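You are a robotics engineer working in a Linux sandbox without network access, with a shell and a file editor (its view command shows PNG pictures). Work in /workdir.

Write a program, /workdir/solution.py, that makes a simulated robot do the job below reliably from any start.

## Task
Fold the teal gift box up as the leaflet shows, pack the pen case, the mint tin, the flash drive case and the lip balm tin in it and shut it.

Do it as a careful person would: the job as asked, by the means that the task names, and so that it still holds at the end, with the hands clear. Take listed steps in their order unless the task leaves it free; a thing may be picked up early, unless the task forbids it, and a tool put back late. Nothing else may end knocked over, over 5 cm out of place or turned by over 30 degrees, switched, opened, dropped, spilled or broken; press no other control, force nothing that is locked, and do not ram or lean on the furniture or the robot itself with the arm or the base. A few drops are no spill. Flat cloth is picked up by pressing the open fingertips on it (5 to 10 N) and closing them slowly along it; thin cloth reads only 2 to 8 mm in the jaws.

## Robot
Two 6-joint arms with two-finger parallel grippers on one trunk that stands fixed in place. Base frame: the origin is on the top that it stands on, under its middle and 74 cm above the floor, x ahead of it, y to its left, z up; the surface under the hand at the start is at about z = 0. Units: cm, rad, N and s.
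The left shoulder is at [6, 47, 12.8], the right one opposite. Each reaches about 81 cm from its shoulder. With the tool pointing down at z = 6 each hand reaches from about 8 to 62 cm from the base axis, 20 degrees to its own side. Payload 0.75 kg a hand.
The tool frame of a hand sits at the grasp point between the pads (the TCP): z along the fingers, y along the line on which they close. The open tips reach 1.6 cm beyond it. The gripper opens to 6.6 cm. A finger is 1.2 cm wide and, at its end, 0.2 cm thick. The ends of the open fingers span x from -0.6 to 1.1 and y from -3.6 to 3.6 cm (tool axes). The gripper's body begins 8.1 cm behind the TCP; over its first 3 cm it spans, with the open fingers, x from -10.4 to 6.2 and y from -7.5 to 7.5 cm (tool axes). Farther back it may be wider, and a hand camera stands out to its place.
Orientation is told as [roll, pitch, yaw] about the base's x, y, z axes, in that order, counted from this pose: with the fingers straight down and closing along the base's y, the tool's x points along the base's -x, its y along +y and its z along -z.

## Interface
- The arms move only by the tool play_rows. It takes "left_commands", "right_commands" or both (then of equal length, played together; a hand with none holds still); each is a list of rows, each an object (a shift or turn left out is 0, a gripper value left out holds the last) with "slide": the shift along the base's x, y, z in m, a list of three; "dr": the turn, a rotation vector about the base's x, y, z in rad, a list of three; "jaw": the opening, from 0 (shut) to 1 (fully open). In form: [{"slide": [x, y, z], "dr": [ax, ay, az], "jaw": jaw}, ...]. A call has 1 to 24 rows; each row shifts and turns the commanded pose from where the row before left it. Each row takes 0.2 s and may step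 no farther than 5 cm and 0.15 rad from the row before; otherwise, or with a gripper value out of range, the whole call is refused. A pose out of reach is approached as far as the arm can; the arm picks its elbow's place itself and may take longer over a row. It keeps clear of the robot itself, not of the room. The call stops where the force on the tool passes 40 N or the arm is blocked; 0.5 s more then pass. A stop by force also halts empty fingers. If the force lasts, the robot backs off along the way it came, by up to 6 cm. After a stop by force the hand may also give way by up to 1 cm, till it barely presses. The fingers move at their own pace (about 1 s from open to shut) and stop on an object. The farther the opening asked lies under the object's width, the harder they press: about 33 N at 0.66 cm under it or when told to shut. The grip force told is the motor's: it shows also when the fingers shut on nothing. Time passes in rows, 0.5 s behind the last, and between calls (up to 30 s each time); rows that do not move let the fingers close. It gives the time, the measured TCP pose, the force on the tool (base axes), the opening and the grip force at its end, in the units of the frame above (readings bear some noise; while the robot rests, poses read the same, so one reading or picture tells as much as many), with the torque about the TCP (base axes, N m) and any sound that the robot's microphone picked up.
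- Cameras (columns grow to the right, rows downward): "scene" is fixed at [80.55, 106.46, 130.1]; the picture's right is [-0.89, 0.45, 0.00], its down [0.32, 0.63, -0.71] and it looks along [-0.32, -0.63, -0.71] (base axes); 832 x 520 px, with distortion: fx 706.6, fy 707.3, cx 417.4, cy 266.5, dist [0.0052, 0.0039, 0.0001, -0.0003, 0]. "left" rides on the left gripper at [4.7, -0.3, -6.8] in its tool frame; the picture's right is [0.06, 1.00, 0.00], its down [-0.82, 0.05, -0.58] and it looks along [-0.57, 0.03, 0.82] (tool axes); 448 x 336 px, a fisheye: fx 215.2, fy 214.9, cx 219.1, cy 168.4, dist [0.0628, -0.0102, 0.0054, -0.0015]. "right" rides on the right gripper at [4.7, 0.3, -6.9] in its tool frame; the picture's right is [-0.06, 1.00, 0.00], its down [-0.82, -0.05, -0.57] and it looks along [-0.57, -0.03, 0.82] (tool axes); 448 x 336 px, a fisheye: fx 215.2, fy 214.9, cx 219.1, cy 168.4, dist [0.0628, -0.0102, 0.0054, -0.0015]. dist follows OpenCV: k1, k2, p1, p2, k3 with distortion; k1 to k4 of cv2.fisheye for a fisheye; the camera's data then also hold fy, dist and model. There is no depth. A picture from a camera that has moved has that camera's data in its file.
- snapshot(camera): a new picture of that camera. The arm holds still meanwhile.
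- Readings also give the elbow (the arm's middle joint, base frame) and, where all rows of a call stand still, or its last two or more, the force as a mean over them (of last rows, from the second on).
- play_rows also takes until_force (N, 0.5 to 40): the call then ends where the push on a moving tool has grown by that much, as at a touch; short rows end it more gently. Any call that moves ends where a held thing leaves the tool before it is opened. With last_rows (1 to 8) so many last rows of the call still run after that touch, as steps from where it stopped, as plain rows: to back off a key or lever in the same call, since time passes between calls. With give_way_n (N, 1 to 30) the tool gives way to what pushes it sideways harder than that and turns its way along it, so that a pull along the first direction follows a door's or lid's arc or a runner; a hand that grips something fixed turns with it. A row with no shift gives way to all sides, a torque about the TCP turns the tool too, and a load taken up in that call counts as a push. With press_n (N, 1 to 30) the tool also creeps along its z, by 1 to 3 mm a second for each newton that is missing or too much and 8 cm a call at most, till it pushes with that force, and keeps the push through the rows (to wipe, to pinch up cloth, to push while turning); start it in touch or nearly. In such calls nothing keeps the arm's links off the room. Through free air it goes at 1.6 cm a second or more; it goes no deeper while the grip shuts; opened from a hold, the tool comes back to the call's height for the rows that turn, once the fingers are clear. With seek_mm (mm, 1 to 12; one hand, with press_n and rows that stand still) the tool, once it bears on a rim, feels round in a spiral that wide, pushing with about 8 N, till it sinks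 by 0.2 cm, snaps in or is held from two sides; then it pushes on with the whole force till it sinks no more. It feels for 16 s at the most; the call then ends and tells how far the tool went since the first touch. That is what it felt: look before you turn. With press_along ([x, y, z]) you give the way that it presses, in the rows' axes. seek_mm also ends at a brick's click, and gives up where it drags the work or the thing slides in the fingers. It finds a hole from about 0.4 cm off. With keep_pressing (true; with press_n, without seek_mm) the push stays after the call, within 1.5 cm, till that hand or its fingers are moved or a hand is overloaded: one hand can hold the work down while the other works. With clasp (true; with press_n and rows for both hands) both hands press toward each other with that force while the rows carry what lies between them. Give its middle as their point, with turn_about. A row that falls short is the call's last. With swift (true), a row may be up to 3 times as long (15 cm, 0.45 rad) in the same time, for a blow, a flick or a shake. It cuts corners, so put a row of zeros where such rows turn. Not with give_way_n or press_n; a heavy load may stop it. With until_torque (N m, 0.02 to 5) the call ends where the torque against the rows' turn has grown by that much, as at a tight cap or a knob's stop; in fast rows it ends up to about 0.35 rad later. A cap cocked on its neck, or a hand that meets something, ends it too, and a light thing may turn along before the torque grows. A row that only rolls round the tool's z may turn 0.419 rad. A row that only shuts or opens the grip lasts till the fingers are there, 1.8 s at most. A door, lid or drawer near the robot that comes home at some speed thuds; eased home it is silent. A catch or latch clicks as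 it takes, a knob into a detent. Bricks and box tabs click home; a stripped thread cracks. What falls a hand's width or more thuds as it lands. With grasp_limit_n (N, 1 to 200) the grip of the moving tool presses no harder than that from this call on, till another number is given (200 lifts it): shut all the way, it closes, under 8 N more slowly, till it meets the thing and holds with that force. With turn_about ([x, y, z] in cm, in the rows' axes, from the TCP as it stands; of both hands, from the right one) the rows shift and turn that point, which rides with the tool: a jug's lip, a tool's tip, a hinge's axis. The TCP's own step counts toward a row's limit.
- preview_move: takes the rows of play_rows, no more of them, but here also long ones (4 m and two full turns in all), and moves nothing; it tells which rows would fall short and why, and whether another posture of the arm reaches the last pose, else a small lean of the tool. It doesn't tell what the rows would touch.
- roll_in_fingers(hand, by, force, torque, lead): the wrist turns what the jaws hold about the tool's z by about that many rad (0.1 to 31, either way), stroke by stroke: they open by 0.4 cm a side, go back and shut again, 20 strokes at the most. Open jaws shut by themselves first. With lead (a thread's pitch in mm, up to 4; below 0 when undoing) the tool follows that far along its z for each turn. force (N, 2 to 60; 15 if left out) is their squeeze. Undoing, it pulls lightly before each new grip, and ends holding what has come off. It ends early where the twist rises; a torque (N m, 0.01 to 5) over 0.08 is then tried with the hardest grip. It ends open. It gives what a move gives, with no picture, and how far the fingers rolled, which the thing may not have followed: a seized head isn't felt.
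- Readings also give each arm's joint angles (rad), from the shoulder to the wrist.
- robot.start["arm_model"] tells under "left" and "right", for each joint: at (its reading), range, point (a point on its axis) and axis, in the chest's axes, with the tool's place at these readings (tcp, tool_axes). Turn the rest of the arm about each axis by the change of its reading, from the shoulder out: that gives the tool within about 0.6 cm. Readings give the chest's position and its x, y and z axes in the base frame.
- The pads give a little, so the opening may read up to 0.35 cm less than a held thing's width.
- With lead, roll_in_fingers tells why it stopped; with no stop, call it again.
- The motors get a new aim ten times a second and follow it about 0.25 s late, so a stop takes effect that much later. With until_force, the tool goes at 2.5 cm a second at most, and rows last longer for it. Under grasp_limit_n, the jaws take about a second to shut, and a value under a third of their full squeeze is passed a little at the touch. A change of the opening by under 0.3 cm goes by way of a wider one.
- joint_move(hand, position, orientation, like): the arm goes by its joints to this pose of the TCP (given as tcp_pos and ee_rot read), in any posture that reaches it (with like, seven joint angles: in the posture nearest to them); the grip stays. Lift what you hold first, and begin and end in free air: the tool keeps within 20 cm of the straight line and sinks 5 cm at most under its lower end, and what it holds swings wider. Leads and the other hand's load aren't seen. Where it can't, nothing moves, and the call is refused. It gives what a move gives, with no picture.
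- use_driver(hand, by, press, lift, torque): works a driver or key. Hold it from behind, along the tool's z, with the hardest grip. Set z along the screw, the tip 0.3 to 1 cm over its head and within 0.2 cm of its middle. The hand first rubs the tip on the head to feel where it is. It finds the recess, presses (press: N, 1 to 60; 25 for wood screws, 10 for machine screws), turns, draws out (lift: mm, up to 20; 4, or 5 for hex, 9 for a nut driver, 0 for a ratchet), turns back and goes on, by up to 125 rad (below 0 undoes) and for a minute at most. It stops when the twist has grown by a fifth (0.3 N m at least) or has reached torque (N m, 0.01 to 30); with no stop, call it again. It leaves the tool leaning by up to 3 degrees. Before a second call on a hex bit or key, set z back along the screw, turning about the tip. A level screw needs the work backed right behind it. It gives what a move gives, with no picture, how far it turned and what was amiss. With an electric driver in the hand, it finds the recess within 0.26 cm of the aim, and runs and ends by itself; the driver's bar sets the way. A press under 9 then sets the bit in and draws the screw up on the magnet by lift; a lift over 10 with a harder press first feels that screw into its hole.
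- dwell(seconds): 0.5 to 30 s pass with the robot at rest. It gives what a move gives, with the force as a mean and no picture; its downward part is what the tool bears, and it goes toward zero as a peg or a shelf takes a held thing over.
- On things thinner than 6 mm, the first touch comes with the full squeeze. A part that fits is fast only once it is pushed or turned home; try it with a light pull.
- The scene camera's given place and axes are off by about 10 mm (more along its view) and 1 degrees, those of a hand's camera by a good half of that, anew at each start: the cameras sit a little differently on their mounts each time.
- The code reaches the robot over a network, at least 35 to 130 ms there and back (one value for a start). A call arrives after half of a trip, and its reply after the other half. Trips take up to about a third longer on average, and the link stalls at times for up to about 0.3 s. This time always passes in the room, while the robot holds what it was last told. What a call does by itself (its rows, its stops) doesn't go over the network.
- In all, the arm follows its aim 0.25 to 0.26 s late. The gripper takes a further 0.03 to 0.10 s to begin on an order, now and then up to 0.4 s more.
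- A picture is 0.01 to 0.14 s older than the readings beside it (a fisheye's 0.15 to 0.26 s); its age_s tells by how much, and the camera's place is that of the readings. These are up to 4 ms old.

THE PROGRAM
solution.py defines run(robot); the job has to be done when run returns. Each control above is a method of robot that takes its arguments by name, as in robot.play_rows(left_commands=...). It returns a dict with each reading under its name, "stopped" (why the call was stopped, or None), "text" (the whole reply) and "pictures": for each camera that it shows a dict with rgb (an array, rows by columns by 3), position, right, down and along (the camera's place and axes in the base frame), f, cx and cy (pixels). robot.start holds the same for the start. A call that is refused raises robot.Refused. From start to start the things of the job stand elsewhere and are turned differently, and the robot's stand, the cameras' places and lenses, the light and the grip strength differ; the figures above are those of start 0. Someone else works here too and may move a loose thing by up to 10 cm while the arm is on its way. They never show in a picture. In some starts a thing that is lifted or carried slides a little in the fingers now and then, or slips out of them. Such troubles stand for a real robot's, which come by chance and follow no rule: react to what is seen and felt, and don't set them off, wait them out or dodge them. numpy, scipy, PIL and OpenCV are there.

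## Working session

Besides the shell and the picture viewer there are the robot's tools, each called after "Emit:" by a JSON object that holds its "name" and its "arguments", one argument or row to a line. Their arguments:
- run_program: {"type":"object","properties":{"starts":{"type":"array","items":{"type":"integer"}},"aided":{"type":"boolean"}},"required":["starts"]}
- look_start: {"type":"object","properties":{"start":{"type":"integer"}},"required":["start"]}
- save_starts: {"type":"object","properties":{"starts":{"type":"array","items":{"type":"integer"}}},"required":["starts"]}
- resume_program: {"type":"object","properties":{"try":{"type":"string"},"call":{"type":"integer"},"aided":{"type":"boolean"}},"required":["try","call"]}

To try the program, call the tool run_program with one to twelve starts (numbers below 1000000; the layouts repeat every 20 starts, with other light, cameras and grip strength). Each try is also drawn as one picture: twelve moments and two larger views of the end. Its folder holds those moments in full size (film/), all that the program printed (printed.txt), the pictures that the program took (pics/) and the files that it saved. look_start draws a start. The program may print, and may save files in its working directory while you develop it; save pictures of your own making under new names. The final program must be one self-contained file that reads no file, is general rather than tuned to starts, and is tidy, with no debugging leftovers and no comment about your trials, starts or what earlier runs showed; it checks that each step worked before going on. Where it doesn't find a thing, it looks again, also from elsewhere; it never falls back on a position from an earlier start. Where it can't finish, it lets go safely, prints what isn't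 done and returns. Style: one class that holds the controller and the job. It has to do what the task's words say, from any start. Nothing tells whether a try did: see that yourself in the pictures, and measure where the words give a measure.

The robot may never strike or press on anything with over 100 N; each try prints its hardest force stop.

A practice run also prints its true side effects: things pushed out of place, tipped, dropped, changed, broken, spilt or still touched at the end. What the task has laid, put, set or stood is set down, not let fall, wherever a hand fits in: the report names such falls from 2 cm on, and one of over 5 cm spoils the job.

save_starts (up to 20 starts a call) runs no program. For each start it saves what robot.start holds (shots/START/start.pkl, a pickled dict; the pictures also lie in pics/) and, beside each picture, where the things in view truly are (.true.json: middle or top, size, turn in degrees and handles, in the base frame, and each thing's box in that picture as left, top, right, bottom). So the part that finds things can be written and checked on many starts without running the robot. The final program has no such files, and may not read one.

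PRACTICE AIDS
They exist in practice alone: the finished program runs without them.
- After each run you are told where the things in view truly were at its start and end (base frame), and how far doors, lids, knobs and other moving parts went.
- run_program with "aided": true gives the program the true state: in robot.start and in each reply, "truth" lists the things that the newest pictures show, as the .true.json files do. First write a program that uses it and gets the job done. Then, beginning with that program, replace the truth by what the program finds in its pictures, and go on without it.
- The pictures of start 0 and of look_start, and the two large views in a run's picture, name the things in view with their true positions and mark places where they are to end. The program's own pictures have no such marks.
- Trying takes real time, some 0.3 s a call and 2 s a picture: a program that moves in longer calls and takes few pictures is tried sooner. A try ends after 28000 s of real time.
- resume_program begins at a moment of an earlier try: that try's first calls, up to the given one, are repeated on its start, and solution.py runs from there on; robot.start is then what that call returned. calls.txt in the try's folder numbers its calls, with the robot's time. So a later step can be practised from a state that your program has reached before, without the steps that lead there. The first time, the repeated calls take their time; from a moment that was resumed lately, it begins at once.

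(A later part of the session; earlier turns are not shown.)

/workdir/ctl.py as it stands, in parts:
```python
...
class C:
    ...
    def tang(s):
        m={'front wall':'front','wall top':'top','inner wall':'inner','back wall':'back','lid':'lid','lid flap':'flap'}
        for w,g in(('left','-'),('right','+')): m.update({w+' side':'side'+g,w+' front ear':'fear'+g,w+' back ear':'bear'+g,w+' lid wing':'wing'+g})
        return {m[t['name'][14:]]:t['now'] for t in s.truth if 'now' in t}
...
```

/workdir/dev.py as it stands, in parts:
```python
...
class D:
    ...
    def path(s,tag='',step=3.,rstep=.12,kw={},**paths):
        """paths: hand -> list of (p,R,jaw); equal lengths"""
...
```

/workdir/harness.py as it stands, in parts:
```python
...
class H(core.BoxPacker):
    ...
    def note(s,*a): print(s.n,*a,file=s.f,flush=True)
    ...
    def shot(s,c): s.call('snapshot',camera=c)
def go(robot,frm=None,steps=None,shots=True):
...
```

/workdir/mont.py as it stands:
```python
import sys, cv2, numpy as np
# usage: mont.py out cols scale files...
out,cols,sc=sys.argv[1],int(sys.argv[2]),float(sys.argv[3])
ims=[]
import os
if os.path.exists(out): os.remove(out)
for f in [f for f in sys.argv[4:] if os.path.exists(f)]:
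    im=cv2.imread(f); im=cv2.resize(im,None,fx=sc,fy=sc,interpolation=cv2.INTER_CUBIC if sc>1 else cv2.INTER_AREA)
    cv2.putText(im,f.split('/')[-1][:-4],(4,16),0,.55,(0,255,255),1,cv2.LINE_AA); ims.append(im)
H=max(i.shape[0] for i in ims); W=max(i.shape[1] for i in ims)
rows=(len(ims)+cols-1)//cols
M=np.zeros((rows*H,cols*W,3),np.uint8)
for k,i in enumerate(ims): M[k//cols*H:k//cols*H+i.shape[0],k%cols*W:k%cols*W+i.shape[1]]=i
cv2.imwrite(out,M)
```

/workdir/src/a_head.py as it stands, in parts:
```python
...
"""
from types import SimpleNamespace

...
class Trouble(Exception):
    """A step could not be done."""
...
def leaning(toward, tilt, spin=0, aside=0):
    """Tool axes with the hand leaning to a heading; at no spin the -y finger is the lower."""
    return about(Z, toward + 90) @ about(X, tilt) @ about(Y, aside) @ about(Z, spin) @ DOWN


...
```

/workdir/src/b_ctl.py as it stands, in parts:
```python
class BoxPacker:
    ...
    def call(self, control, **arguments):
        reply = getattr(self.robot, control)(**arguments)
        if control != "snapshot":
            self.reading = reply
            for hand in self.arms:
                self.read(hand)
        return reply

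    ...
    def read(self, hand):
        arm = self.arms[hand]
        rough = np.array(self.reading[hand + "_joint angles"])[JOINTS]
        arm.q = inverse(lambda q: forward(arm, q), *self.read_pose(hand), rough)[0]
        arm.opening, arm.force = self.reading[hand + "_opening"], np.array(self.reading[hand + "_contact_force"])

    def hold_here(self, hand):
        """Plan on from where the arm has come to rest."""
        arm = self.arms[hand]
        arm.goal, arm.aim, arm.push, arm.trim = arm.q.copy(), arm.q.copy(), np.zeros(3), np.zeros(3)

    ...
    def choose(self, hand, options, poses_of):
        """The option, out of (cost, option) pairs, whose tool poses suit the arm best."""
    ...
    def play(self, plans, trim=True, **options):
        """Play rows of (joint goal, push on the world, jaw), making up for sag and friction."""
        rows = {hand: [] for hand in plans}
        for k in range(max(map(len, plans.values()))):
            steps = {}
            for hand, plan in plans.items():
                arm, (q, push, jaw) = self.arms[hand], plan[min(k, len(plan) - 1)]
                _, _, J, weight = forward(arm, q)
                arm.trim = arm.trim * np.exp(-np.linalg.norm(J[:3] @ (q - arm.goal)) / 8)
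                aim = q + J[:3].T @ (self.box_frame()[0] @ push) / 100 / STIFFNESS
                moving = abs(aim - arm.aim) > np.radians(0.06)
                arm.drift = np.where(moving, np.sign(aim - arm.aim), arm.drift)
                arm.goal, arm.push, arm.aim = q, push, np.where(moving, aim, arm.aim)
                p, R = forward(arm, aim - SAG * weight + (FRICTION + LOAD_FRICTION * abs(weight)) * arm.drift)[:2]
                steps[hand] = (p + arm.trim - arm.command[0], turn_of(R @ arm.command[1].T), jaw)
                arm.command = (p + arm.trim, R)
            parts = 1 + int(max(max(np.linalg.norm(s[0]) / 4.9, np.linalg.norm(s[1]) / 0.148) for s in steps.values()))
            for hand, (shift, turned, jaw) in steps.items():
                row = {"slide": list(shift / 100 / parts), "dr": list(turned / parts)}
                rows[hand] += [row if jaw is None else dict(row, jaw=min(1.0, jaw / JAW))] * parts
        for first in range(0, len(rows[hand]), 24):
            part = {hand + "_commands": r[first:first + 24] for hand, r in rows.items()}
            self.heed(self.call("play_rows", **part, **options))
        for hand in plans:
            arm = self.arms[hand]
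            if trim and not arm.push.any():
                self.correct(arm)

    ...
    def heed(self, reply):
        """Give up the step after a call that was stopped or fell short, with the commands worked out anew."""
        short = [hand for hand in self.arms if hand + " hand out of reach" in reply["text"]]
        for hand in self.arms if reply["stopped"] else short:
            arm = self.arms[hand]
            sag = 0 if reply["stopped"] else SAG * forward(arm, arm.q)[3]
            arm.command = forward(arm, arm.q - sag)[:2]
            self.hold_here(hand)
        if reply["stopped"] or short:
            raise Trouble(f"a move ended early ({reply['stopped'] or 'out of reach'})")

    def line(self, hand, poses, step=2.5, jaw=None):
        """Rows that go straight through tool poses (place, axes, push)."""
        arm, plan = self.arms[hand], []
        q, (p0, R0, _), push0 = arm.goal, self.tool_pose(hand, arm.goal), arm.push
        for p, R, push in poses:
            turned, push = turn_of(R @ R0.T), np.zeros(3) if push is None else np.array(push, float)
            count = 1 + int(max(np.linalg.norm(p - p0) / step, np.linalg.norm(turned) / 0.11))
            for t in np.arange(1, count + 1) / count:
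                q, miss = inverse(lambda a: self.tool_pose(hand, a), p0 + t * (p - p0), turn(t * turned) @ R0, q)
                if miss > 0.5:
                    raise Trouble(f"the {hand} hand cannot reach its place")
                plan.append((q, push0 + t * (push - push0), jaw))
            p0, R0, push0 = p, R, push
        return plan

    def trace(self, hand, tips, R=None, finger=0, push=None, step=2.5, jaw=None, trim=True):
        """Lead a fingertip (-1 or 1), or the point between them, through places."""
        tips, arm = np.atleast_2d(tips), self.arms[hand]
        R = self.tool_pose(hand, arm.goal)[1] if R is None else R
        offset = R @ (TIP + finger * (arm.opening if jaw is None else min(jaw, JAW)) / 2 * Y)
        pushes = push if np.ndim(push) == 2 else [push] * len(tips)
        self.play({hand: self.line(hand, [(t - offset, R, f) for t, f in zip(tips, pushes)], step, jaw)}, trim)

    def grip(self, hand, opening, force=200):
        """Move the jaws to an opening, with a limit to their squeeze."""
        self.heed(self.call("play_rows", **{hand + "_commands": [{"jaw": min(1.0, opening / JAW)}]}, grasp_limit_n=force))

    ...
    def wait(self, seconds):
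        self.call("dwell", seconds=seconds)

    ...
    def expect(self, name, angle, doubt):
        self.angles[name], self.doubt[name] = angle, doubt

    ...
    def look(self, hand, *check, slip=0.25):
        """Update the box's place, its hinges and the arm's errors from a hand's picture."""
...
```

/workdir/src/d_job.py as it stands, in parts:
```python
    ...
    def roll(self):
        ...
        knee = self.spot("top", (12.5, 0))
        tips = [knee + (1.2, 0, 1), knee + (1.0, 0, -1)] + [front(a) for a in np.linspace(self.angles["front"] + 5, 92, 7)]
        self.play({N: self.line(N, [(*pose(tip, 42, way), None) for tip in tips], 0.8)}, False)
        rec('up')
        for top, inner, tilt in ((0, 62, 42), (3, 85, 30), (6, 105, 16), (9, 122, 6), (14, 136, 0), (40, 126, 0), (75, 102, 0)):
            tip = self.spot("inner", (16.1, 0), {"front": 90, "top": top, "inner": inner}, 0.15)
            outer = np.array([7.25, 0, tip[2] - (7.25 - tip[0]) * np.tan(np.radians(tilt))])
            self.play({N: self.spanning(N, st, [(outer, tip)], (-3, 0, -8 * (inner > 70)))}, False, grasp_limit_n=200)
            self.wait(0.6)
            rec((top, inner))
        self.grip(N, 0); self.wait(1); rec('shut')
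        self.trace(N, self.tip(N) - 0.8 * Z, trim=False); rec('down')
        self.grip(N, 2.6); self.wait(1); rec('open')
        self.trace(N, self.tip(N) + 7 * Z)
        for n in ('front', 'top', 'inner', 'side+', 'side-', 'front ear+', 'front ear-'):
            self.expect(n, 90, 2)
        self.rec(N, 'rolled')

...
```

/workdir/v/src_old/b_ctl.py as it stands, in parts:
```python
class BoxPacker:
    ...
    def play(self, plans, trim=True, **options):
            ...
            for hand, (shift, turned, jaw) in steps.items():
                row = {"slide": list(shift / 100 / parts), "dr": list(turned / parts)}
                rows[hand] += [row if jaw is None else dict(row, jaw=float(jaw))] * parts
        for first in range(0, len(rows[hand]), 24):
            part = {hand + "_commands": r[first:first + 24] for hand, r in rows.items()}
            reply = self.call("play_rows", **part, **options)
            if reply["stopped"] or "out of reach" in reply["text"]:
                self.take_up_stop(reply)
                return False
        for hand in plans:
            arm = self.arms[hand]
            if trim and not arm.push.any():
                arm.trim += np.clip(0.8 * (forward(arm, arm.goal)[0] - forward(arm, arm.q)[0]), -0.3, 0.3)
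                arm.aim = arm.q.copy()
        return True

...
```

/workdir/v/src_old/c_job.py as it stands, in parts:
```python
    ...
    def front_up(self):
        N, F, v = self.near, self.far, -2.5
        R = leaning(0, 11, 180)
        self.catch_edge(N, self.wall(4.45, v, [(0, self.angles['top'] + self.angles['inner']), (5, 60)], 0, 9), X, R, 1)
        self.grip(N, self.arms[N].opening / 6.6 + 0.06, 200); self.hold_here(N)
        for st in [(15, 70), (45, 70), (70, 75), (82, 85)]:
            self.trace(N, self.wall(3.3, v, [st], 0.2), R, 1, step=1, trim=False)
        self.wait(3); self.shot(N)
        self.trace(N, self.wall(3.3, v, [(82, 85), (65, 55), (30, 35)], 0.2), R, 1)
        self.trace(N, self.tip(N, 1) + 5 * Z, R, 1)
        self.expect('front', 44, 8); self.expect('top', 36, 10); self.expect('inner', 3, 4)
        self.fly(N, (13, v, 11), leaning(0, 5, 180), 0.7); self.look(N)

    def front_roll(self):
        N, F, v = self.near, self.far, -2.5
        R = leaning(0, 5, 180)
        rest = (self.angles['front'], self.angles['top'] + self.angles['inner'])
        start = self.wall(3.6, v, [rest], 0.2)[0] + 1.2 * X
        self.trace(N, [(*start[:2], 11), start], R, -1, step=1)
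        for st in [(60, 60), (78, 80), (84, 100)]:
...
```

```bash
cd /workdir; W=150 ./L | grep -v " choose\| touch\| P \[\| G \["
```

```text
## runs/047_start0
77 ===== ears_far 162.4
81 look r  105/120 d [-0.12 -0.59  0.11] s+=87~4(74) 
83 clasp side- [-0.   0.1  0.1] [ 2. -1.  4.] 0.18 s-=71 box[30.2, -12.4, 0.2, 92.0, 0]
86 press_over  box[30.2, -12.3, 0.2, 91.0, 0]
88 look l  175/196 d [-0.11 -0.12 -0.1 ]  ['s+']
89 ears  s+=131
91 wait s+=139 be+=-6 fe+=-6
91 over [0.1 0.3 0. ] [-3.  9.  7.] 4.99 
93 wait s+=143 be+=-15 fe+=-15
93 over [0.1 0.3 0.1] [-3. 11.  9.] 5.01 
95 wait s+=147 be+=-24 fe+=-24
95 over [0.1 0.4 0.2] [-6. 14. 11.] 5.05 
97 wait s+=149 be+=-31 fe+=-31
97 over [0.1 0.3 0.4] [-5. 14. 12.] 5.05 
98 ears  s+=88 be+=-13 fe+=-13
99 rest [-0.1  0.2 -0.4] [-0.  0. -4.] 5.0 
103 look l  104/117 d [-0.12  0.05 -0.19]  
105 clasp back ear+ [-0.  -0.1  0.2] [1. 1. 7.] 0.17 be+=-11
107 ears  s+=90 be+=157
107 ear [-0.2 -0.   0.2] [-2.  9.  0.] 0.17 
109 ears  be+=91
111 let_go  s+=89
111 rest [ 0.1  0.1 -0.3] [-1.  1. -5.] 2.2 
115 look l  95/104 d [ 0.25 -0.47  0.19] fe+=-12~2(-13) 
117 clasp front ear+ [ 0.  -0.  -0.2] [-3.  3.  3.] 0.18 
119 ears  s+=84 fe+=149 box[30.2, -12.2, 0.3, 91.0, 1]
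119 ear [ 0.2 -0.1  0. ] [-7.  9. -0.] 0.27 
120 wait box[30.2, -12.2, 0.2, 91.0, 0]
121 ears  s+=88 fe+=89
123 let_go  fe+=88
123 rest [ 0.3  0.1 -0.2] [ 5. -9.  0.] 2.16 
125 ===== ears_near 260.8
129 look l  140/212 d [-0.61  0.38 -0.02] fe+=92~2(88) be+=90~4(91) s-=79~6(71) ['s+']
131 clasp side+ [ 0.1 -0.  -0. ] [ 2. -4.  7.] 0.15 box[30.1, -12.7, 0.2, 90.0, 0]
135 look r  109/116 d [0.28 0.03 0.  ]  
136 ears  s-=130
137 ears  fe-=-1 s-=137 be-=-1 front=0
138 wait fe-=-5 s-=138 be-=-5
138 over [ 0.1 -0.2  0.1] [ 1. -1.  8.] 4.94 
140 wait fe-=-16 s-=144 be-=-17
140 over [ 0.1 -0.2  0.2] [-6. -6. 11.] 4.97 
142 wait fe-=-24 s-=147 be-=-25
142 over [ 0.1 -0.3  0.3] [-4. -7. 13.] 4.98 
144 wait fe-=-35 s-=150 be-=-36
144 over [ 0.1 -0.2  0.4] [ -6. -10.  15.] 4.97 
145 ears  fe-=-14 s-=89 be-=-15 box[30.2, -12.5, 0.2, 90.0, 0]
146 rest [-0.1  0.1 -0.2] [ 1.  1. -3.] 4.97 
151 look r  116/124 d [-0.25 -0.14  0.01] be+=91~2(91) 
153 clasp back ear- [ 0.1  0.  -0. ] [ 0. -0.  2.] 0.16 be-=-12
155 ears  be-=154
155 ear [-0.3  0.1  0.1] [-4. -3.  2.] 0.17 
156 wait s-=88
157 ears  s-=89 be-=90
159 rest [-0.  -0.  -0.1] [ 0.  1. -4.] 2.16 
163 look r  109/120 d [-0.06  0.33 -0.02]  ['s-']
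165 clasp front ear- [-0.1  0.  -0. ] [-1.  2.  5.] 0.19 fe-=-12 s-=87
167 ears  fe-=150 s-=84 box[30.4, -12.7, 0.2, 91.0, 0]
167 ear [0.1 0.3 0.1] [-5.  0.  0.] 0.25 
169 ears  fe-=90 s-=87 box[30.2, -12.7, 0.2, 90.0, 0]
171 let_go  fe-=88
171 rest [-0.1  0.  -0. ] [-0.  1. -4.] 2.17 
173 ===== inner 357.2
179 look r  72/79 d [ 0.19 -0.11  0.07] fe-=91~4(88) 
186 R [-0.2 -0.2  0.2] [ 3.  2. 19.] 3.88 
187 wait top=2 inner=48
188 fold_up  top=-1 inner=24
191 look r  65/67 d [0.63 0.51 0.03] inner=22~3(24) fe-=90~3(88) 
194 fold_up  box[29.6, -12.6, 0.2, 88.0, 0]
195 crease [ 0.  -0.   0.1] [-2. -3. 13.] 0.17 
196 wait top=3 inner=129
197 fold_up  top=1 inner=73 box[29.5, -12.9, 0.3, 88.0, 1]
199 let_go  box[29.5, -12.8, 0.2, 88.0, 0]
199 ===== front 420.8
203 look r  102/124 d [ 0.14  0.16 -0.02] inner=73~2(73) fe-=89~2(88) 
211 R [-0.2 -0.3  0. ] [ 2. -3. 21.] 5.14 
213 front  front=26 top=2 inner=76 box[28.8, -12.9, 0.2, 87.0, 0]
216 look r  181/202 d [ 0.67  0.31 -0.02] front=27~2(26) 
216 ===== move 453.5
226 slide  box[30.9, -15.1, 0.2, 85.0, 0]
228 look r  120/127 d [ 0.83 -0.49  0.02]  
228 ===== roll 471.4
235 look l  254/273 d [ 0.15 -0.02  0.01] be-=90~2(90) 
246 look r  229/237 d [0.19 0.03 0.01]  
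248 up 0.1 [ 0.4 -0.1 -0.1] [11.  4. -3.] 6.62 
249 go  front=90 box[30.7, -14.9, 0.1, 85.0, 0]
251 (0, 62) 0.6 [ 0.1 -0.2  0.2] [-4. -6.  0.] 4.31 
252 go  top=3 inner=92
254 (3, 85) 0.9 [-0.  -0.3 -0.3] [11.  4.  3.] 4.32 
255 go  top=5 inner=111
257 (6, 105) 2.6 [-0.1 -0.3 -0.1] [8. 3. 2.] 3.75 
258   TXT ['stopped in row 2 (right hand): the held thing left the tool; the commanded pose is now the measured one']
258 TROUBLE a move ended early (stopped in row 2 (right hand): the held thing left the tool; the commanded pose is now the measured one)
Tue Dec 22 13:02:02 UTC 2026
```

```bash
cd /workdir; ls runs | tail -3; V=1 S=roll W=200 ./L; python mont.py v/m.png 3 0.8 runs/047_start0/p2[45]*r.png runs/047_start0/p26*r.png
```

```text
045_start0
046_start0
047_start0
## runs/047_start0
228 ===== roll 471.4
235 look l  254/273 d [ 0.15 -0.02  0.01] be-=90~2(90) 
240 touch left -0.02 [-0.4  1.9  4.2]
241 roll l e[-0.1  0.2 -0.1] F[ 0 -1 18] front=25 box[30.9, -14.9, 0.2, 85.0, 0]
242 choose -0.08 (180, -24)
246 look r  229/237 d [0.19 0.03 0.01]  
247 go r e[ 0.4 -0.1 -0.1] F[12  3 -3] fe-=89 front=88 fe+=89
248 up 0.1 [ 0.4 -0.1 -0.1] [11.  4. -3.] 6.62 
249 go  front=90 box[30.7, -14.9, 0.1, 85.0, 0]
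251 (0, 62) 0.6 [ 0.1 -0.2  0.2] [-4. -6.  0.] 4.31 
252 go  top=3 inner=92
254 (3, 85) 0.9 [-0.  -0.3 -0.3] [11.  4.  3.] 4.32 
255 go  top=5 inner=111
257 (6, 105) 2.6 [-0.1 -0.3 -0.1] [8. 3. 2.] 3.75 
258   TXT ['stopped in row 2 (right hand): the held thing left the tool; the commanded pose is now the measured one']
258 TROUBLE a move ended early (stopped in row 2 (right hand): the held thing left the tool; the commanded pose is now the measured one)
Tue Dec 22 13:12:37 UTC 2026
```

View /workdir/v/m.png

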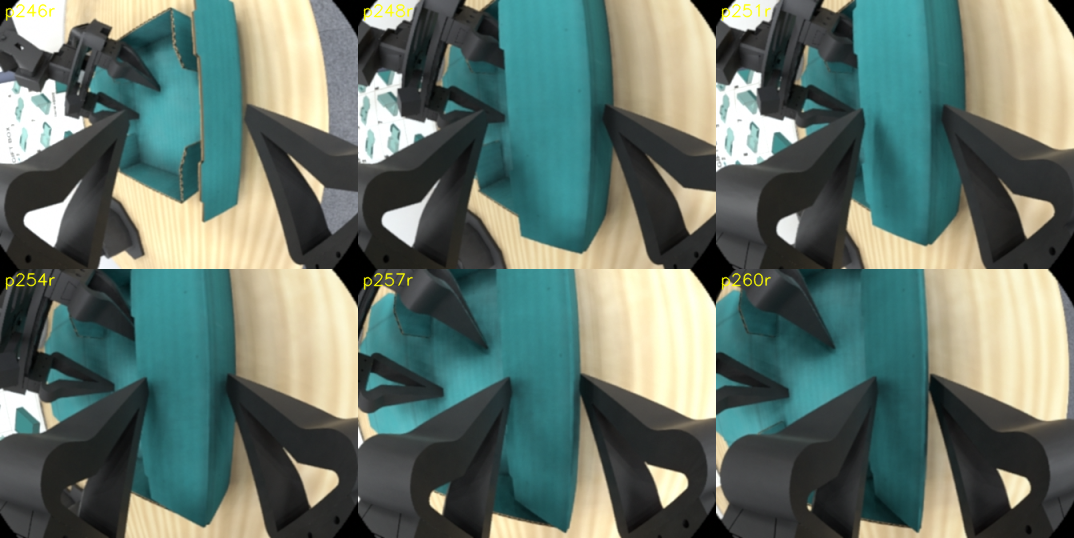

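```bash
cd /workdir; python - <<'E'
s=open('src/b_ctl.py').read()
s=s.replace('''        rows = {hand: [] for hand in plans}
        for k in''','''        rows, source = {hand: [] for hand in plans}, []
        for k in''')
s=s.replace('''            for hand, (shift, turned, jaw) in steps.items():
                row =''','''            source += [k] * parts
            for hand, (shift, turned, jaw) in steps.items():
                row =''')
s=s.replace('''        for first in range(0, len(rows[hand]), 24):
            part = {hand + "_commands": r[first:first + 24] for hand, r in rows.items()}
            self.heed(self.call("play_rows", **part, **options))
''','''        pins = {hand: [(arm.goal, arm.push, None)] for hand, arm in self.arms.items() if arm.push.any()}
        for first in range(0, len(source), 24):
            part = {hand + "_commands": r[first:first + 24] for hand, r in rows.items()}
            reply = self.call("play_rows", **part, **options)
            if self.heed(reply):
                row = re.search(r"row (\\d+)", reply["text"])
                k = source[min(first + int(row[1]) - 1, len(source) - 1) if row else first]
                self.note('go on', k, {h: a.force for h, a in self.arms.items()})
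                return self.play({**pins, **{h: p[min(k, len(p) - 1):] for h, p in plans.items()}}, trim, **options)
''')
s=s.replace('''        """Give up the step after a call that was stopped or fell short, with the commands worked out anew."""''','''        """Work the commands out anew after a call that ended early; tells if only a hold was lost."""''')
s=s.replace('''        if reply["stopped"] or short:
            raise''','''        if "left the tool" in (reply["stopped"] or ""):
            return True
        if reply["stopped"] or short:
            raise''')
s=s.replace('''})")

    def line(''','''})")
        return False

    def line(''')
open('src/b_ctl.py','w').write(s)
s=open('src/a_head.py').read()
s=s.replace("from types import","import re\nfrom types import")
open('src/a_head.py','w').write(s)
E
cat > solution.py <<'E'
import sys; sys.path.insert(0,'/workdir')
import harness
def run(robot): harness.go(robot, frm=('047_start0','roll'))
E
sed -n '226,231p' runs/047_start0/calls.txt; head -3 runs/047_start0/calls.txt
```

```text
226 470.3 s play_rows
227 471.4 s dwell
228 471.4 s snapshot
229 476.9 s play_rows
230 478.6 s play_rows
231 484.0 s play_rows
1 0.8 s play_rows
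2 2.0 s joint_move
3 2.7 s play_rows
```

Emit:
{"name": "resume_program", "arguments": {
  "try": "047_start0",
  "call": 228,
  "aided": true
}}

```text
start 0: the program ran to its end; ended at 560 s after 68 calls; force stops 0; side effects: none; picture: runs/048_start0/film.png
truly, at the start (base frame, cm): teal gift box middle [30.0, -12.0, 0.2], turned 90.0 degrees; pen case middle [23.4, 33.9, 1.4], turned -22.0 degrees; teal gift box inside top [29.8, -12.0, 0.3], turned 90.0 degrees; mint tin middle [16.7, 28.5, 1.3], turned -22.0 degrees; flash drive case middle [24.7, 25.4, 1.4], turned -22.0 degrees; lip balm tin middle [17.9, 19.8, 1.4], turned -22.0 degrees; teal gift box left front ear middle [39.7, -24.0, 0.2], turned to -0.0 degrees (shut 90.0, open 0.0); teal gift box left side middle [30.0, -24.0, 0.2], turned to 0.0 degrees (shut 90.0, open 0.0); teal gift box left back ear middle [20.5, -24.0, 0.2], turned to 0.0 degrees (shut 90.0, open 0.0); gift tray middle [20.5, 26.5, 0.6], turned -22.0 degrees; teal gift box front wall middle [39.5, -12.0, 0.2], turned to -0.0 degrees (shut 90.0, open 0.0); teal gift box wall top middle [42.2, -12.0, 0.2], turned to -0.0 degrees (shut 90.0, open 0.0); teal gift box inner wall middle [44.8, -12.0, 0.2], turned to 0.0 degrees (shut 90.0, open 0.0); teal gift box left lid wing middle [11.1, -23.0, 0.2], turned to 0.0 degrees (shut 90.0, open 0.0); teal gift box back wall middle [20.4, -12.0, 0.2], turned to -0.0 degrees (shut 90.0, open 0.0)
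truly, at the end (base frame, cm): teal gift box middle [33.8, -15.0, 0.2], turned 80.0 degrees; pen case middle [23.4, 33.9, 1.4], turned -22.0 degrees; teal gift box inside top [33.7, -14.9, 0.3], turned 80.0 degrees; mint tin middle [16.7, 28.5, 1.3], turned -22.0 degrees; flash drive case middle [24.7, 25.4, 1.4], turned -22.0 degrees; lip balm tin middle [17.9, 19.8, 1.4], turned -22.0 degrees; teal gift box left lid wing middle [13.4, -22.4, 0.2], turned to 0.2 degrees (shut 90.0, open 0.0); teal gift box lid middle [15.6, -11.7, 0.2], turned to 0.0 degrees (shut 90.0, open 0.0); teal gift box left back ear middle [25.9, -20.7, 2.5], turned to 89.5 degrees (shut 90.0, open 0.0); teal gift box lid flap middle [7.2, -10.2, 0.2], turned to 0.0 degrees (shut 90.0, open 0.0); teal gift box back wall middle [24.5, -13.3, 0.2], turned to -0.0 degrees (shut 90.0, open 0.0); teal gift box left side middle [32.1, -24.5, 2.5], turned to 88.9 degrees (shut 90.0, open 0.0); teal gift box right back ear middle [28.4, -6.8, 2.6], turned to 90.5 degrees (shut 90.0, open 0.0); teal gift box right lid wing middle [17.3, -0.8, 0.2], turned to 0.3 degrees (shut 90.0, open 0.0); teal gift box left front ear middle [39.5, -22.9, 2.6], turned to 87.7 degrees (shut 90.0, open 0.0); teal gift box right side middle [35.6, -5.4, 2.5], turned to 88.7 degrees (shut 90.0, open 0.0)
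truly, parts that move: teal gift box left front ear turns from 90 (shut) to 0 (open) degrees: -0 at the start, -35.2 to 150.6 on the way, 87.7 at the end; teal gift box left side turns from 90 (shut) to 0 (open) degrees: 0 at the start, 0 to 150.4 on the way, 88.9 at the end; teal gift box left back ear turns from 90 (shut) to 0 (open) degrees: 0 at the start, -35.7 to 153.9 on the way, 89.5 at the end; teal gift box front wall turns from 90 (shut) to 0 (open) degrees: -0 at the start, -0.4 to 90.6 on the way, 41.2 at the end; teal gift box wall top turns from 90 (shut) to 0 (open) degrees: -0 at the start, -0.6 to 59.1 on the way, 30.5 at the end; teal gift box inner wall turns from 90 (shut) to 0 (open) degrees: 0 at the start, 0 to 130.4 on the way, 78.1 at the end; teal gift box left lid wing turns from 90 (shut) to 0 (open) degrees: 0 at the start, 0 to 0.2 on the way, 0.2 at the end; teal gift box back wall turns from 90 (shut) to 0 (open) degrees: -0 at the start, -0.5 to 0.2 on the way, -0 at the end
```

```bash
cd /workdir; V=1 W=170 ./L | grep -v " touch\| P \[\| G \["
```

```text
## runs/048_start0
228 ===== roll 471.4
235 look l  253/273 d [0.15 0.02 0.01] be-=90~2(90) 
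241 roll l e[-0.1  0.2 -0.1] F[ 1 -3 18] front=25 box[30.9, -14.9, 0.1, 85.0, 0]
242 choose 0.01 (180, -24)
246 look r  230/237 d [ 0.24 -0.04  0.02]  
247 go r e[ 0.4 -0.1 -0.2] F[12  4 -4] fe-=89 front=88 fe+=89
248 up 0.3 [ 0.4 -0.1 -0.2] [12.  5. -4.] 6.58 
249 go  front=90 box[30.6, -14.9, 0.1, 85.0, 0]
251 (0, 62) 0.9 [ 0.1 -0.2  0.1] [-5. -3.  1.] 4.31 
252 go  top=3 inner=92
254 (3, 85) 2.1 [-0.  -0.3 -0.4] [9. 4. 0.] 4.33 inner=94
255 go  top=5 inner=113
257 (6, 105) 2.6 [-0.2 -0.3 -0.3] [ 5. -0. -0.] 3.8 
258 go r e[-0.4 -0.3 -0.3] F[6 3 0] fe-=90 top=6 inner=130 fe+=90 box[30.4, -14.9, 0.1, 85.0, 0]
260 (9, 122) 4.9 [-0.4 -0.3 -0.3] [ 6.  3. -0.] 3.05 
261 go r e[-0.5 -0.2  0.1] F[ 3 -1  5] top=21
263 (14, 136) 3.1 [-0.5 -0.3  0.1] [2. 1. 2.] 2.27 
264 go r e[-0.4 -0.2  0.1] F[-6 -8 14] s-=88 top=41 inner=128
266 (40, 126) 3.2 [-0.5 -0.1 -0.5] [-3. -2.  6.] 1.62 top=44 inner=124
267 go r e[-0.5 -0.1 -0.2] F[-3 -3  9] top=52 inner=123
269 (75, 102) 4.1 [-0.4 -0.1 -0.3] [-2. -0.  8.] 1.14 top=54
271 wait top=58 inner=122
272 shut 32.9 [-0.3 -0.1 -0.6] [-3. -1.  2.] 0.81 
273 roll r e[-0.   0.   0.8] F[-7 -6 21] top=59 inner=120
274 down 33.0 [-0.   0.   0.8] [-6. -7. 21.] 0.81 
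276 wait top=53
277 open 0.0 [ 0.4 -0.   0.5] [-1. -2. 10.] 2.59 
278 roll  fe-=88 front=52 top=30 inner=78 fe+=88
278 rolled [-0.2 -0.1 -0.1] [ 1.  1. -4.] 2.6 
278 ===== move2 537.3
279 move2  box[30.1, -14.3, 0.2, 85.0, 0]
281 pin  front=49 inner=86
286 slide r e[-0.6  0.2  0. ] F[-10  -2  13] front=40 inner=87 box[33.7, -14.7, 0.2, 80.0, 0]
287 slide r e[ 0.  -0.  -0.4] F[ 0  0 -3] front=41 top=30 inner=78 box[33.8, -15.0, 0.2, 80.0, 0]
289 look r  111/139 d [ 1.25 -0.54  0.03]  ['top', 'front']
289 ===== wing_near 552.6
290 choose 1.0 ((-19.7, -9.25), 0, 0)
293 look r BAD 123/230 d [ 0.32 -0.06  0.06]  ['top', 'front', 'inner', 'base', 'fe-']
293 look r BAD 124/230 d [0.92 0.61 0.07]  ['top', 'front', 'inner', 'base', 'fe-']
293 TROUBLE the right hand's camera does not show the box as expected
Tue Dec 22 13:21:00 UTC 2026
```

```bash
cd /workdir; python - <<'E'
s=open('src/d_job.py').read()
a=s.index("        self.grip(N, 0); self.wait(1); rec('shut')"); b=s.index("        self.grip(N, 2.6)")
s=s[:a]+'''        self.hold_here(N)
        self.grip(N, 0, 12); self.wait(1); rec('shut')
        start = self.tip(N)
        for k in range(1, 5):
            self.trace(N, start - 0.25 * k * Z, push=-14 * Z, trim=False); self.rec(N, 'down', self.tip(N), self.reading[N + '_finger_force'])
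        self.wait(2); rec('b')
        if getattr(self, 'tang', {}).get('top', 0) < 80:
            self.trace(F, self.tip(F) + 8 * Z)
            R = leaning(100, 33, -90)
            self.fly(F, (6.5, 7, 6.5), R, 0, 8)
            for z in (5.3, 5.0, 4.7, 4.4):
                self.trace(F, (6.5, 7, z), R, push=-12 * Z, trim=False); self.rec(F, 'press', self.tip(F))
            self.wait(2); self.rec(F, 'a')
            self.trace(F, (6.5, 9, 9), R)
'''+s[b:]
s=s.replace("        self.grip(N, 2.6); self.wait(1)","        self.hold_here(N); self.grip(N, 2.6); self.wait(1)")
s=s.replace("            self.wait(0.6)\n            rec((top, inner))","            self.rec(N, top, inner)")
open('src/d_job.py','w').write(s)
E
```

```text
(no output)
```

Emit:
{"name": "resume_program", "arguments": {
  "try": "047_start0",
  "call": 228,
  "aided": true
}}

```text
start 0: the program ran to its end; ended at 572 s after 68 calls; force stops 0; side effects: none; picture: runs/049_start0/film.png
truly, at the start (base frame, cm): teal gift box middle [30.0, -12.0, 0.2], turned 90.0 degrees; pen case middle [23.4, 33.9, 1.4], turned -22.0 degrees; teal gift box inside top [29.8, -12.0, 0.3], turned 90.0 degrees; mint tin middle [16.7, 28.5, 1.3], turned -22.0 degrees; flash drive case middle [24.7, 25.4, 1.4], turned -22.0 degrees; lip balm tin middle [17.9, 19.8, 1.4], turned -22.0 degrees; teal gift box left front ear middle [39.7, -24.0, 0.2], turned to -0.0 degrees (shut 90.0, open 0.0); teal gift box left side middle [30.0, -24.0, 0.2], turned to 0.0 degrees (shut 90.0, open 0.0); teal gift box left back ear middle [20.5, -24.0, 0.2], turned to 0.0 degrees (shut 90.0, open 0.0); gift tray middle [20.5, 26.5, 0.6], turned -22.0 degrees; teal gift box front wall middle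 [39.5, -12.0, 0.2], turned to -0.0 degrees (shut 90.0, open 0.0); teal gift box wall top middle [42.2, -12.0, 0.2], turned to -0.0 degrees (shut 90.0, open 0.0); teal gift box inner wall middle [44.8, -12.0, 0.2], turned to 0.0 degrees (shut 90.0, open 0.0); teal gift box left lid wing middle [11.1, -23.0, 0.2], turned to 0.0 degrees (shut 90.0, open 0.0); teal gift box back wall middle [20.4, -12.0, 0.2], turned to -0.0 degrees (shut 90.0, open 0.0)
truly, at the end (base frame, cm): teal gift box middle [33.8, -15.2, 0.2], turned 84.0 degrees; pen case middle [23.4, 33.9, 1.4], turned -22.0 degrees; teal gift box inside top [33.6, -15.2, 0.3], turned 84.0 degrees; mint tin middle [16.7, 28.5, 1.3], turned -22.0 degrees; flash drive case middle [24.7, 25.4, 1.4], turned -22.0 degrees; lip balm tin middle [17.9, 19.8, 1.4], turned -22.0 degrees; teal gift box inner wall middle [42.4, -16.1, 4.9], turned to 77.6 degrees (shut 90.0, open 0.0); teal gift box left front ear middle [40.0, -22.6, 2.5], turned to 87.2 degrees (shut 90.0, open 0.0); teal gift box front wall middle [42.6, -16.1, 1.7], turned to 41.2 degrees (shut 90.0, open 0.0); teal gift box wall top middle [44.5, -16.3, 3.6], turned to 36.8 degrees (shut 90.0, open 0.0); teal gift box left side middle [32.8, -24.8, 2.5], turned to 89.2 degrees (shut 90.0, open 0.0); teal gift box right front ear middle [41.5, -9.2, 2.6], turned to 85.2 degrees (shut 90.0, open 0.0); teal gift box right side middle [34.8, -5.5, 2.5], turned to 88.6 degrees (shut 90.0, open 0.0); teal gift box left back ear middle [26.2, -21.5, 2.5], turned to 89.2 degrees (shut 90.0, open 0.0); teal gift box right back ear middle [27.7, -7.5, 2.6], turned to 90.3 degrees (shut 90.0, open 0.0); teal gift box back wall middle [24.3, -14.2, 0.2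], turned to -0.0 degrees (shut 90.0, open 0.0)
truly, parts that move: teal gift box left front ear turns from 90 (shut) to 0 (open) degrees: -0 at the start, -0 to 90 on the way, 87.2 at the end; teal gift box left side turns from 90 (shut) to 0 (open) degrees: 0 at the start, 0 to 89.4 on the way, 89.2 at the end; teal gift box left back ear turns from 90 (shut) to 0 (open) degrees: 0 at the start, 0 to 89.6 on the way, 89.2 at the end; teal gift box front wall turns from 90 (shut) to 0 (open) degrees: -0 at the start, -0 to 90.6 on the way, 41.2 at the end; teal gift box wall top turns from 90 (shut) to 0 (open) degrees: -0 at the start, -0 to 68.5 on the way, 36.8 at the end; teal gift box inner wall turns from 90 (shut) to 0 (open) degrees: 0 at the start, 0 to 132.3 on the way, 77.6 at the end; teal gift box left lid wing turns from 90 (shut) to 0 (open) degrees: 0 at the start, 0 to 0 on the way, 0 at the end; teal gift box back wall turns from 90 (shut) to 0 (open) degrees: -0 at the start, -0.7 to 0.1 on the way, -0 at the end
```

```bash
cd /workdir; V=1 W=170 ./L | grep -v " touch\| P \[\| G \[" | tail -n +8
```

```text
248 go  fe-=90 front=90 fe+=90
249 up 0.0 [ 0.3 -0.2 -0.1] [12.  5. -4.] 6.58 
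250 go  front=90 box[30.7, -14.9, 0.1, 85.0, 0]
250 0 62 [ 0.1 -0.3  0.1] [-2. -4.  1.] 4.3 
251 go  top=3 inner=92
251 3 85 [-0.  -0.3 -0.3] [11.  5.  3.] 4.31 
252   TXT ['stopped in row 3 (right hand): the held thing left the tool; the commanded pose is now the measured one']
252 go on 2 {'left': array([-0.9,  4.7,  1.3]), 'right': array([-5. , -2.6,  1.5])}
253 play l e[-0.3  0.2 -0.1] F[  1 -10  16]  top=5 inner=114
253 6 105 [ 0.  -0.2 -0.2] [5. 0. 7.] 3.47 
254 go  top=7 inner=128
254 9 122 [-0.2 -0.  -0.1] [ 8.  4. -2.] 2.96 
255   TXT ['stopped in row 2 (right hand): the held thing left the tool; the commanded pose is now the measured one']
255 go on 1 {'left': array([-1. ,  4.2,  1.2]), 'right': array([-1.3, -0.4,  2. ])}
256 play l e[-0.4  0.3 -0. ] F[ 2 -8 12]  top=18 inner=132
256 14 136 [-0.3  0.1  0.2] [2. 1. 8.] 2.21 
257 go r e[-0.3  0.1  0.6] F[-7 -6 11] s-=88 top=30 inner=130
257 40 126 [-0.3  0.1  0.6] [-6. -6. 11.] 1.72 
258 go r e[-0.4  0.1  0.9] F[-7 -7 14] top=44 inner=126
258 75 102 [-0.4  0.1  0.9] [-7. -8. 14.] 1.27 
260 wait top=58 inner=121
261 shut 12.4 [ 0.2  0.  -0.2] [-3. -3. 10.] 0.83 
262 roll r e[0.  0.  0.2] F[ 2  4 13] top=59
262 down [6.59 0.17 2.08] 11.6 [0.  0.  0.2] [ 1.  4. 13.] 0.82 
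263 roll r e[0.  0.  0.5] F[-1  3 11] inner=120
263 down [6.59 0.17 2.08] 11.8 [0.  0.  0.5] [-2.  3. 11.] 0.83 
264 roll r e[0.  0.  0.7] F[-2  1 17] 
264 down [6.58 0.17 2.07] 12.2 [0.  0.  0.7] [-2.  1. 17.] 0.83 
265 roll r e[0. 0. 1.] F[-4 -1 18] 
265 down [6.59 0.17 2.05] 12.4 [0. 0. 1.] [-3. -1. 18.] 0.83 
266 wait top=60
267 b 12.0 [0.  0.  0.9] [-3. -1. 18.] 0.83 
268 roll l e[ 0.2 -0.5  1.4] F[ 0  1 -3] inner=119
270 roll l e[ 0.1 -0.3  0.7] F[ 2 -3  3] 
271 roll l e[-0.2  0.2  0.1] F[ 4 -6 19] top=62 inner=117
271 press [6.29 7.21 5.44] [-0.2  0.2  0.1] [ 4. -6. 19.] 0.0 
272 roll l e[-0.2  0.2  0.4] F[-2  2 16] top=64 inner=116
272 press [6.3  7.21 5.43] [-0.2  0.2  0.4] [-2.  2. 16.] 0.0 
273 roll l e[-0.2  0.2  0.7] F[-1  2 19] box[30.6, -14.8, 0.2, 85.0, 1]
273 press [6.32 7.21 5.42] [-0.2  0.2  0.7] [-1.  2. 19.] 0.0 
274 roll l e[-0.2  0.2  1. ] F[-3  4 20] top=65 inner=114
274 press [6.35 7.19 5.42] [-0.2  0.2  1. ] [-3.  4. 20.] 0.0 
275 wait top=68 inner=112
275 a [-0.1  0.2  1. ] [-2.  3. 20.] 0.0 
276 roll l e[-0.  -0.2  0.4] F[ 5 -9  0] box[30.6, -14.8, 0.2, 85.0, 0]
278 wait front=88 top=51 inner=106 box[31.1, -15.0, 0.2, 85.0, 0]
279 open 1.6 [-0.3 -0.4 -1.1] [0. 1. 4.] 2.59 
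280 roll r e[0.3 0.2 0.6] F[ 0  1 -5] top=50 inner=107 box[31.7, -15.0, 6.5, 83.0, 16]
280 rolled [0.3 0.2 0.6] [-0.  1. -5.] 2.58 
280 ===== move2 556.1
281 move2  box[31.7, -15.1, 6.4, 84.0, 14]
283 pin r e[0.2 0.2 0.6] F[0 0 3] fe-=87 s-=89 be-=89 front=44 top=39 inner=84 fe+=86 box[29.7, -14.8, 0.2, 86.0, 0]
290 slide  front=37 top=37 inner=80 box[33.7, -15.1, 0.2, 84.0, 0]
291 slide  front=41 inner=78
293 look r BAD 83/156 d [-1.51 -0.35 -0.01]  ['back', 'be+', 'base', 'lid', 'flap', 'be-', 'fe+', 's+']
293 look r BAD 88/159 d [ 0.06 -1.73 -0.03]  ['back', 'be+', 'lid', 'flap', 'be-', 'fe+', 's+']
293 TROUBLE the right hand's camera does not show the box as expected
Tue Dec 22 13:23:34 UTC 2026
```

```bash
cd /workdir; python - <<'E'
s=open('src/d_job.py').read()
a=s.index("        self.hold_here(N)\n        self.grip(N, 0, 12)"); b=s.index("        self.trace(N, self.tip(N) + 7 * Z)")
s=s[:a]+'''        self.play({N: self.line(N, [(np.array([6.85, 0, 2.0]) - st.axes(0) @ TIP, st.axes(0), None)], jaw=0.9)}, False)
        rec('shut')
        self.trace(F, self.tip(F) + 8 * Z)
        at = np.array([6.55, 6.0, 0])
        way = self.choose(F, [(tilt / 100 + abs(aside) / 60, (90, tilt, spin, aside)) for tilt in (20, 30, 40) for spin in (0, 180) for aside in (0, -12, 12)],
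                          lambda way: [(at + z * Z - leaning(*way) @ TIP, leaning(*way)) for z in (9, 5)])
        R = leaning(*way)
        self.fly(F, at + 6.5 * Z, R, 0, 8)
        self.trace(F, [at + 5.6 * Z, at + 5.4 * Z], R, trim=False, step=0.5)
        for f in (10, 20, 28, 33):
            self.trace(F, at + 5.3 * Z, R, push=-f * Z, trim=False); self.wait(2); self.rec(F, 'press', f, self.tip(F).round(2))
        self.wait(3); self.rec(F, 'a'); rec('N')
        self.trace(F, at + (0, 2, 9), R)
        self.hold_here(N); self.grip(N, 2.6); self.wait(1); rec('open')
        if self.tang['top'] < 70: raise Trouble('no click')
'''+s[b:]
open('src/d_job.py','w').write(s)
E
```

```text
(no output)
```

Emit:
{"name": "resume_program", "arguments": {
  "try": "047_start0",
  "call": 228,
  "aided": true
}}

```text
start 0: the program ran to its end; ended at 553 s after 52 calls; force stops 0; side effects: gift box front is still touched; gift box inner is still touched; picture: runs/050_start0/film.png
truly, at the start (base frame, cm): teal gift box middle [30.0, -12.0, 0.2], turned 90.0 degrees; pen case middle [23.4, 33.9, 1.4], turned -22.0 degrees; teal gift box inside top [29.8, -12.0, 0.3], turned 90.0 degrees; mint tin middle [16.7, 28.5, 1.3], turned -22.0 degrees; flash drive case middle [24.7, 25.4, 1.4], turned -22.0 degrees; lip balm tin middle [17.9, 19.8, 1.4], turned -22.0 degrees; teal gift box left front ear middle [39.7, -24.0, 0.2], turned to -0.0 degrees (shut 90.0, open 0.0); teal gift box left side middle [30.0, -24.0, 0.2], turned to 0.0 degrees (shut 90.0, open 0.0); teal gift box left back ear middle [20.5, -24.0, 0.2], turned to 0.0 degrees (shut 90.0, open 0.0); gift tray middle [20.5, 26.5, 0.6], turned -22.0 degrees; teal gift box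 front wall middle [39.5, -12.0, 0.2], turned to -0.0 degrees (shut 90.0, open 0.0); teal gift box wall top middle [42.2, -12.0, 0.2], turned to -0.0 degrees (shut 90.0, open 0.0); teal gift box inner wall middle [44.8, -12.0, 0.2], turned to 0.0 degrees (shut 90.0, open 0.0); teal gift box left lid wing middle [11.1, -23.0, 0.2], turned to 0.0 degrees (shut 90.0, open 0.0); teal gift box back wall middle [20.4, -12.0, 0.2], turned to -0.0 degrees (shut 90.0, open 0.0)
truly, at the end (base frame, cm): teal gift box middle [32.1, -14.6, 0.2], turned 85.0 degrees; pen case middle [23.4, 33.9, 1.4], turned -22.0 degrees; teal gift box inside top [31.9, -14.6, 0.3], turned 85.0 degrees; mint tin middle [16.7, 28.5, 1.3], turned -22.0 degrees; flash drive case middle [24.7, 25.4, 1.4], turned -22.0 degrees; lip balm tin middle [17.9, 19.8, 1.4], turned -22.0 degrees; teal gift box wall top middle [39.3, -15.3, 5.1], turned to 39.0 degrees (shut 90.0, open 0.0); teal gift box inner wall middle [37.6, -15.1, 3.6], turned to 103.4 degrees (shut 90.0, open 0.0); teal gift box front wall middle [39.3, -15.3, 2.5], turned to 86.8 degrees (shut 90.0, open 0.0); teal gift box right front ear middle [39.5, -8.5, 2.6], turned to 89.3 degrees (shut 90.0, open 0.0); teal gift box right side middle [33.0, -4.9, 2.5], turned to 87.6 degrees (shut 90.0, open 0.0); teal gift box left side middle [31.2, -24.3, 2.5], turned to 89.4 degrees (shut 90.0, open 0.0); teal gift box right back ear middle [26.0, -6.9, 2.6], turned to 90.5 degrees (shut 90.0, open 0.0); teal gift box left back ear middle [24.6, -21.0, 2.5], turned to 89.4 degrees (shut 90.0, open 0.0); teal gift box back wall middle [22.6, -13.8, 0.2], turned to 0.0 degrees (shut 90.0, open 0.0); teal gift box lid middle [13.6, -12.9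, 0.2], turned to 0.0 degrees (shut 90.0, open 0.0)
truly, parts that move: teal gift box left front ear turns from 90 (shut) to 0 (open) degrees: -0 at the start, -0 to 90 on the way, 89.4 at the end; teal gift box left side turns from 90 (shut) to 0 (open) degrees: 0 at the start, 0 to 89.5 on the way, 89.4 at the end; teal gift box left back ear turns from 90 (shut) to 0 (open) degrees: 0 at the start, 0 to 89.6 on the way, 89.4 at the end; teal gift box front wall turns from 90 (shut) to 0 (open) degrees: -0 at the start, -0 to 90.6 on the way, 86.8 at the end; teal gift box wall top turns from 90 (shut) to 0 (open) degrees: -0 at the start, -0 to 56.7 on the way, 39 at the end; teal gift box inner wall turns from 90 (shut) to 0 (open) degrees: 0 at the start, 0 to 134.8 on the way, 103.4 at the end; teal gift box left lid wing turns from 90 (shut) to 0 (open) degrees: 0 at the start, 0 to 0 on the way, 0 at the end; teal gift box back wall turns from 90 (shut) to 0 (open) degrees: -0 at the start, -0 to 1.3 on the way, 0 at the end
```

```bash
cd /workdir; V=1 W=170 ./L | grep -v " touch\| P \[\| G \[" | tail -n +18
```

```text
253 9 122 [-0.2 -0.1  0.1] [ 7.  3. -0.] 3.09 
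254   TXT ['stopped in row 2 (right hand): the held thing left the tool; the commanded pose is now the measured one']
254 go on 1 {'left': array([-1.4,  5.2,  0.2]), 'right': array([-2.6, -0.3, -0.2])}
255 play l e[-0.5  0.2 -0.1] F[  2 -15  14] r e[-0.4  0.   0.3] F[-1 -1 10] s-=88 front=90 top=14 inner=135
255 go r e[-0.4  0.   0.3] F[-1 -1 10] 
255 14 136 [-0.4  0.   0.3] [-1. -1. 10.] 2.23 
256 go r e[-0.5  0.1  0.7] F[-11  -8  13] top=25 inner=132
256 40 126 [-0.5  0.1  0.7] [-10.  -9.  13.] 1.77 
257 go r e[-0.5  0.1  0.9] F[-10  -8  16] top=42 inner=127
257 75 102 [-0.5  0.1  0.9] [-9. -9. 16.] 1.27 
258 go r e[-0.4  0.3  0.7] F[ -7   0 -10] s-=89 top=46 inner=125 back=1 s+=89 box[30.7, -14.8, 0.3, 86.0, 1]
259 shut 12.6 [-0.4  0.3  0.7] [ -7.  -1. -10.] 1.14 
260 roll l e[ 0.4 -0.5  1.6] F[ 2 -6 -2] top=48 box[31.4, -14.9, 0.5, 85.0, 2]
261 choose 0.6 (90, 40, 0, 0)
262 roll l e[ 0.1 -0.3  0.9] F[ 2 -2  3] top=50 inner=124 box[31.6, -14.9, 0.6, 85.0, 2]
263 roll l e[ 0.1 -0.1  0.4] F[-1  1  4] top=51
264 roll l e[-0.1  0.1  0.1] F[ 4 -8 16] top=53 inner=123 box[31.5, -15.0, 0.8, 84.0, 4]
265 wait top=57 inner=120
265 press 10 [6.42 6.05 5.31] [-0.1  0.1  0. ] [ 5. -7. 15.] 0.0 
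266 roll l e[-0.7  0.7 -2.4] F[-1 -2 14] top=48 inner=124 back=-0 s+=87 box[31.6, -14.8, 0.3, 84.0, 1]
267 wait top=52 inner=122
267 press 20 [5.86 6.74 2.89] [-0.7  0.7 -2.4] [ 1. -0. 14.] 0.0 
268 roll l e[-0.7  0.8 -2.4] F[  5 -10  21] box[31.6, -14.7, 0.4, 84.0, 2]
269 wait top=53
269 press 28 [5.86 6.86 2.87] [-0.7  0.9 -2.4] [ 1. -4. 21.] 0.0 
270 roll l e[-0.7  0.9 -2.4] F[ 6 -9 26] 
271 wait box[31.6, -14.7, 0.6, 84.0, 3]
271 press 33 [5.85 6.91 2.87] [-0.7  0.9 -2.4] [ 4. -5. 26.] 0.0 
272 a [-0.7  1.  -2.4] [ 3. -6. 25.] 0.0 
273 N 6.0 [0.7 0.4 1.4] [ 2.  3. -1.] 1.02 
274 roll l e[-0.   0.  -0.5] F[ 2 -4 -3] box[31.6, -14.6, 0.6, 84.0, 2]
276 wait front=87 top=39 inner=103 box[32.1, -14.6, 0.2, 85.0, 0]
277 open 0.6 [ 0. -0.  0.] [ 1.  2. -0.] 2.65 
277 TROUBLE no click
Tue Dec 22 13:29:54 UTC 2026
```

```bash
cd /workdir; python - <<'E'
s=open('src/d_job.py').read()
a=s.index("        self.play({N: self.line(N, [(np.array([6.85"); b=s.index("        self.trace(N, self.tip(N) + 7 * Z)")
s=s[:a]+'''        self.grip(N, 0)
        self.hold_here(N)
        self.play({N: [(self.arms[N].goal, -6 * Z, None)]})
        rec('shut')
        for n, a in (("front", 90), ("top", 58), ("inner", 122)):
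            self.expect(n, a, 3)
        self.trace(F, self.tip(F) + 8 * Z)
        at = np.array([6.6, 6.0, 0])
        way = self.choose(F, [(tilt / 100 + abs(aside) / 60, (90, tilt, spin, aside)) for tilt in (20, 30, 40) for spin in (0, 180) for aside in (0, -12, 12)],
                          lambda way: [(at + z * Z - leaning(*way) @ TIP, leaning(*way)) for z in (9, 5)])
        R = leaning(*way)
        self.fly(F, at + 7.5 * Z, R, 5, 8)
        self.look(F, slip=1)
        self.grip(N, 0.9, 8)
        self.trace(F, [at + 6.2 * Z, at + 5.8 * Z, at + 5.5 * Z], R, trim=False, step=0.5, jaw=0)
        for f in (10, 20, 28, 33):
            self.trace(F, at + 5.3 * Z, R, push=-f * Z, trim=False); self.wait(2); self.rec(F, 'press', f, self.tip(F).round(2))
        self.wait(3); self.rec(F, 'a'); rec('N'); self.shot(F)
        self.trace(F, at + (0, 2, 9), R)
        self.hold_here(N); self.grip(N, 2.6); self.wait(1); rec('open')
        if self.tang['top'] < 70: raise Trouble('no click')
'''+s[b:]
open('src/d_job.py','w').write(s)
E
```

```text
(no output)
```

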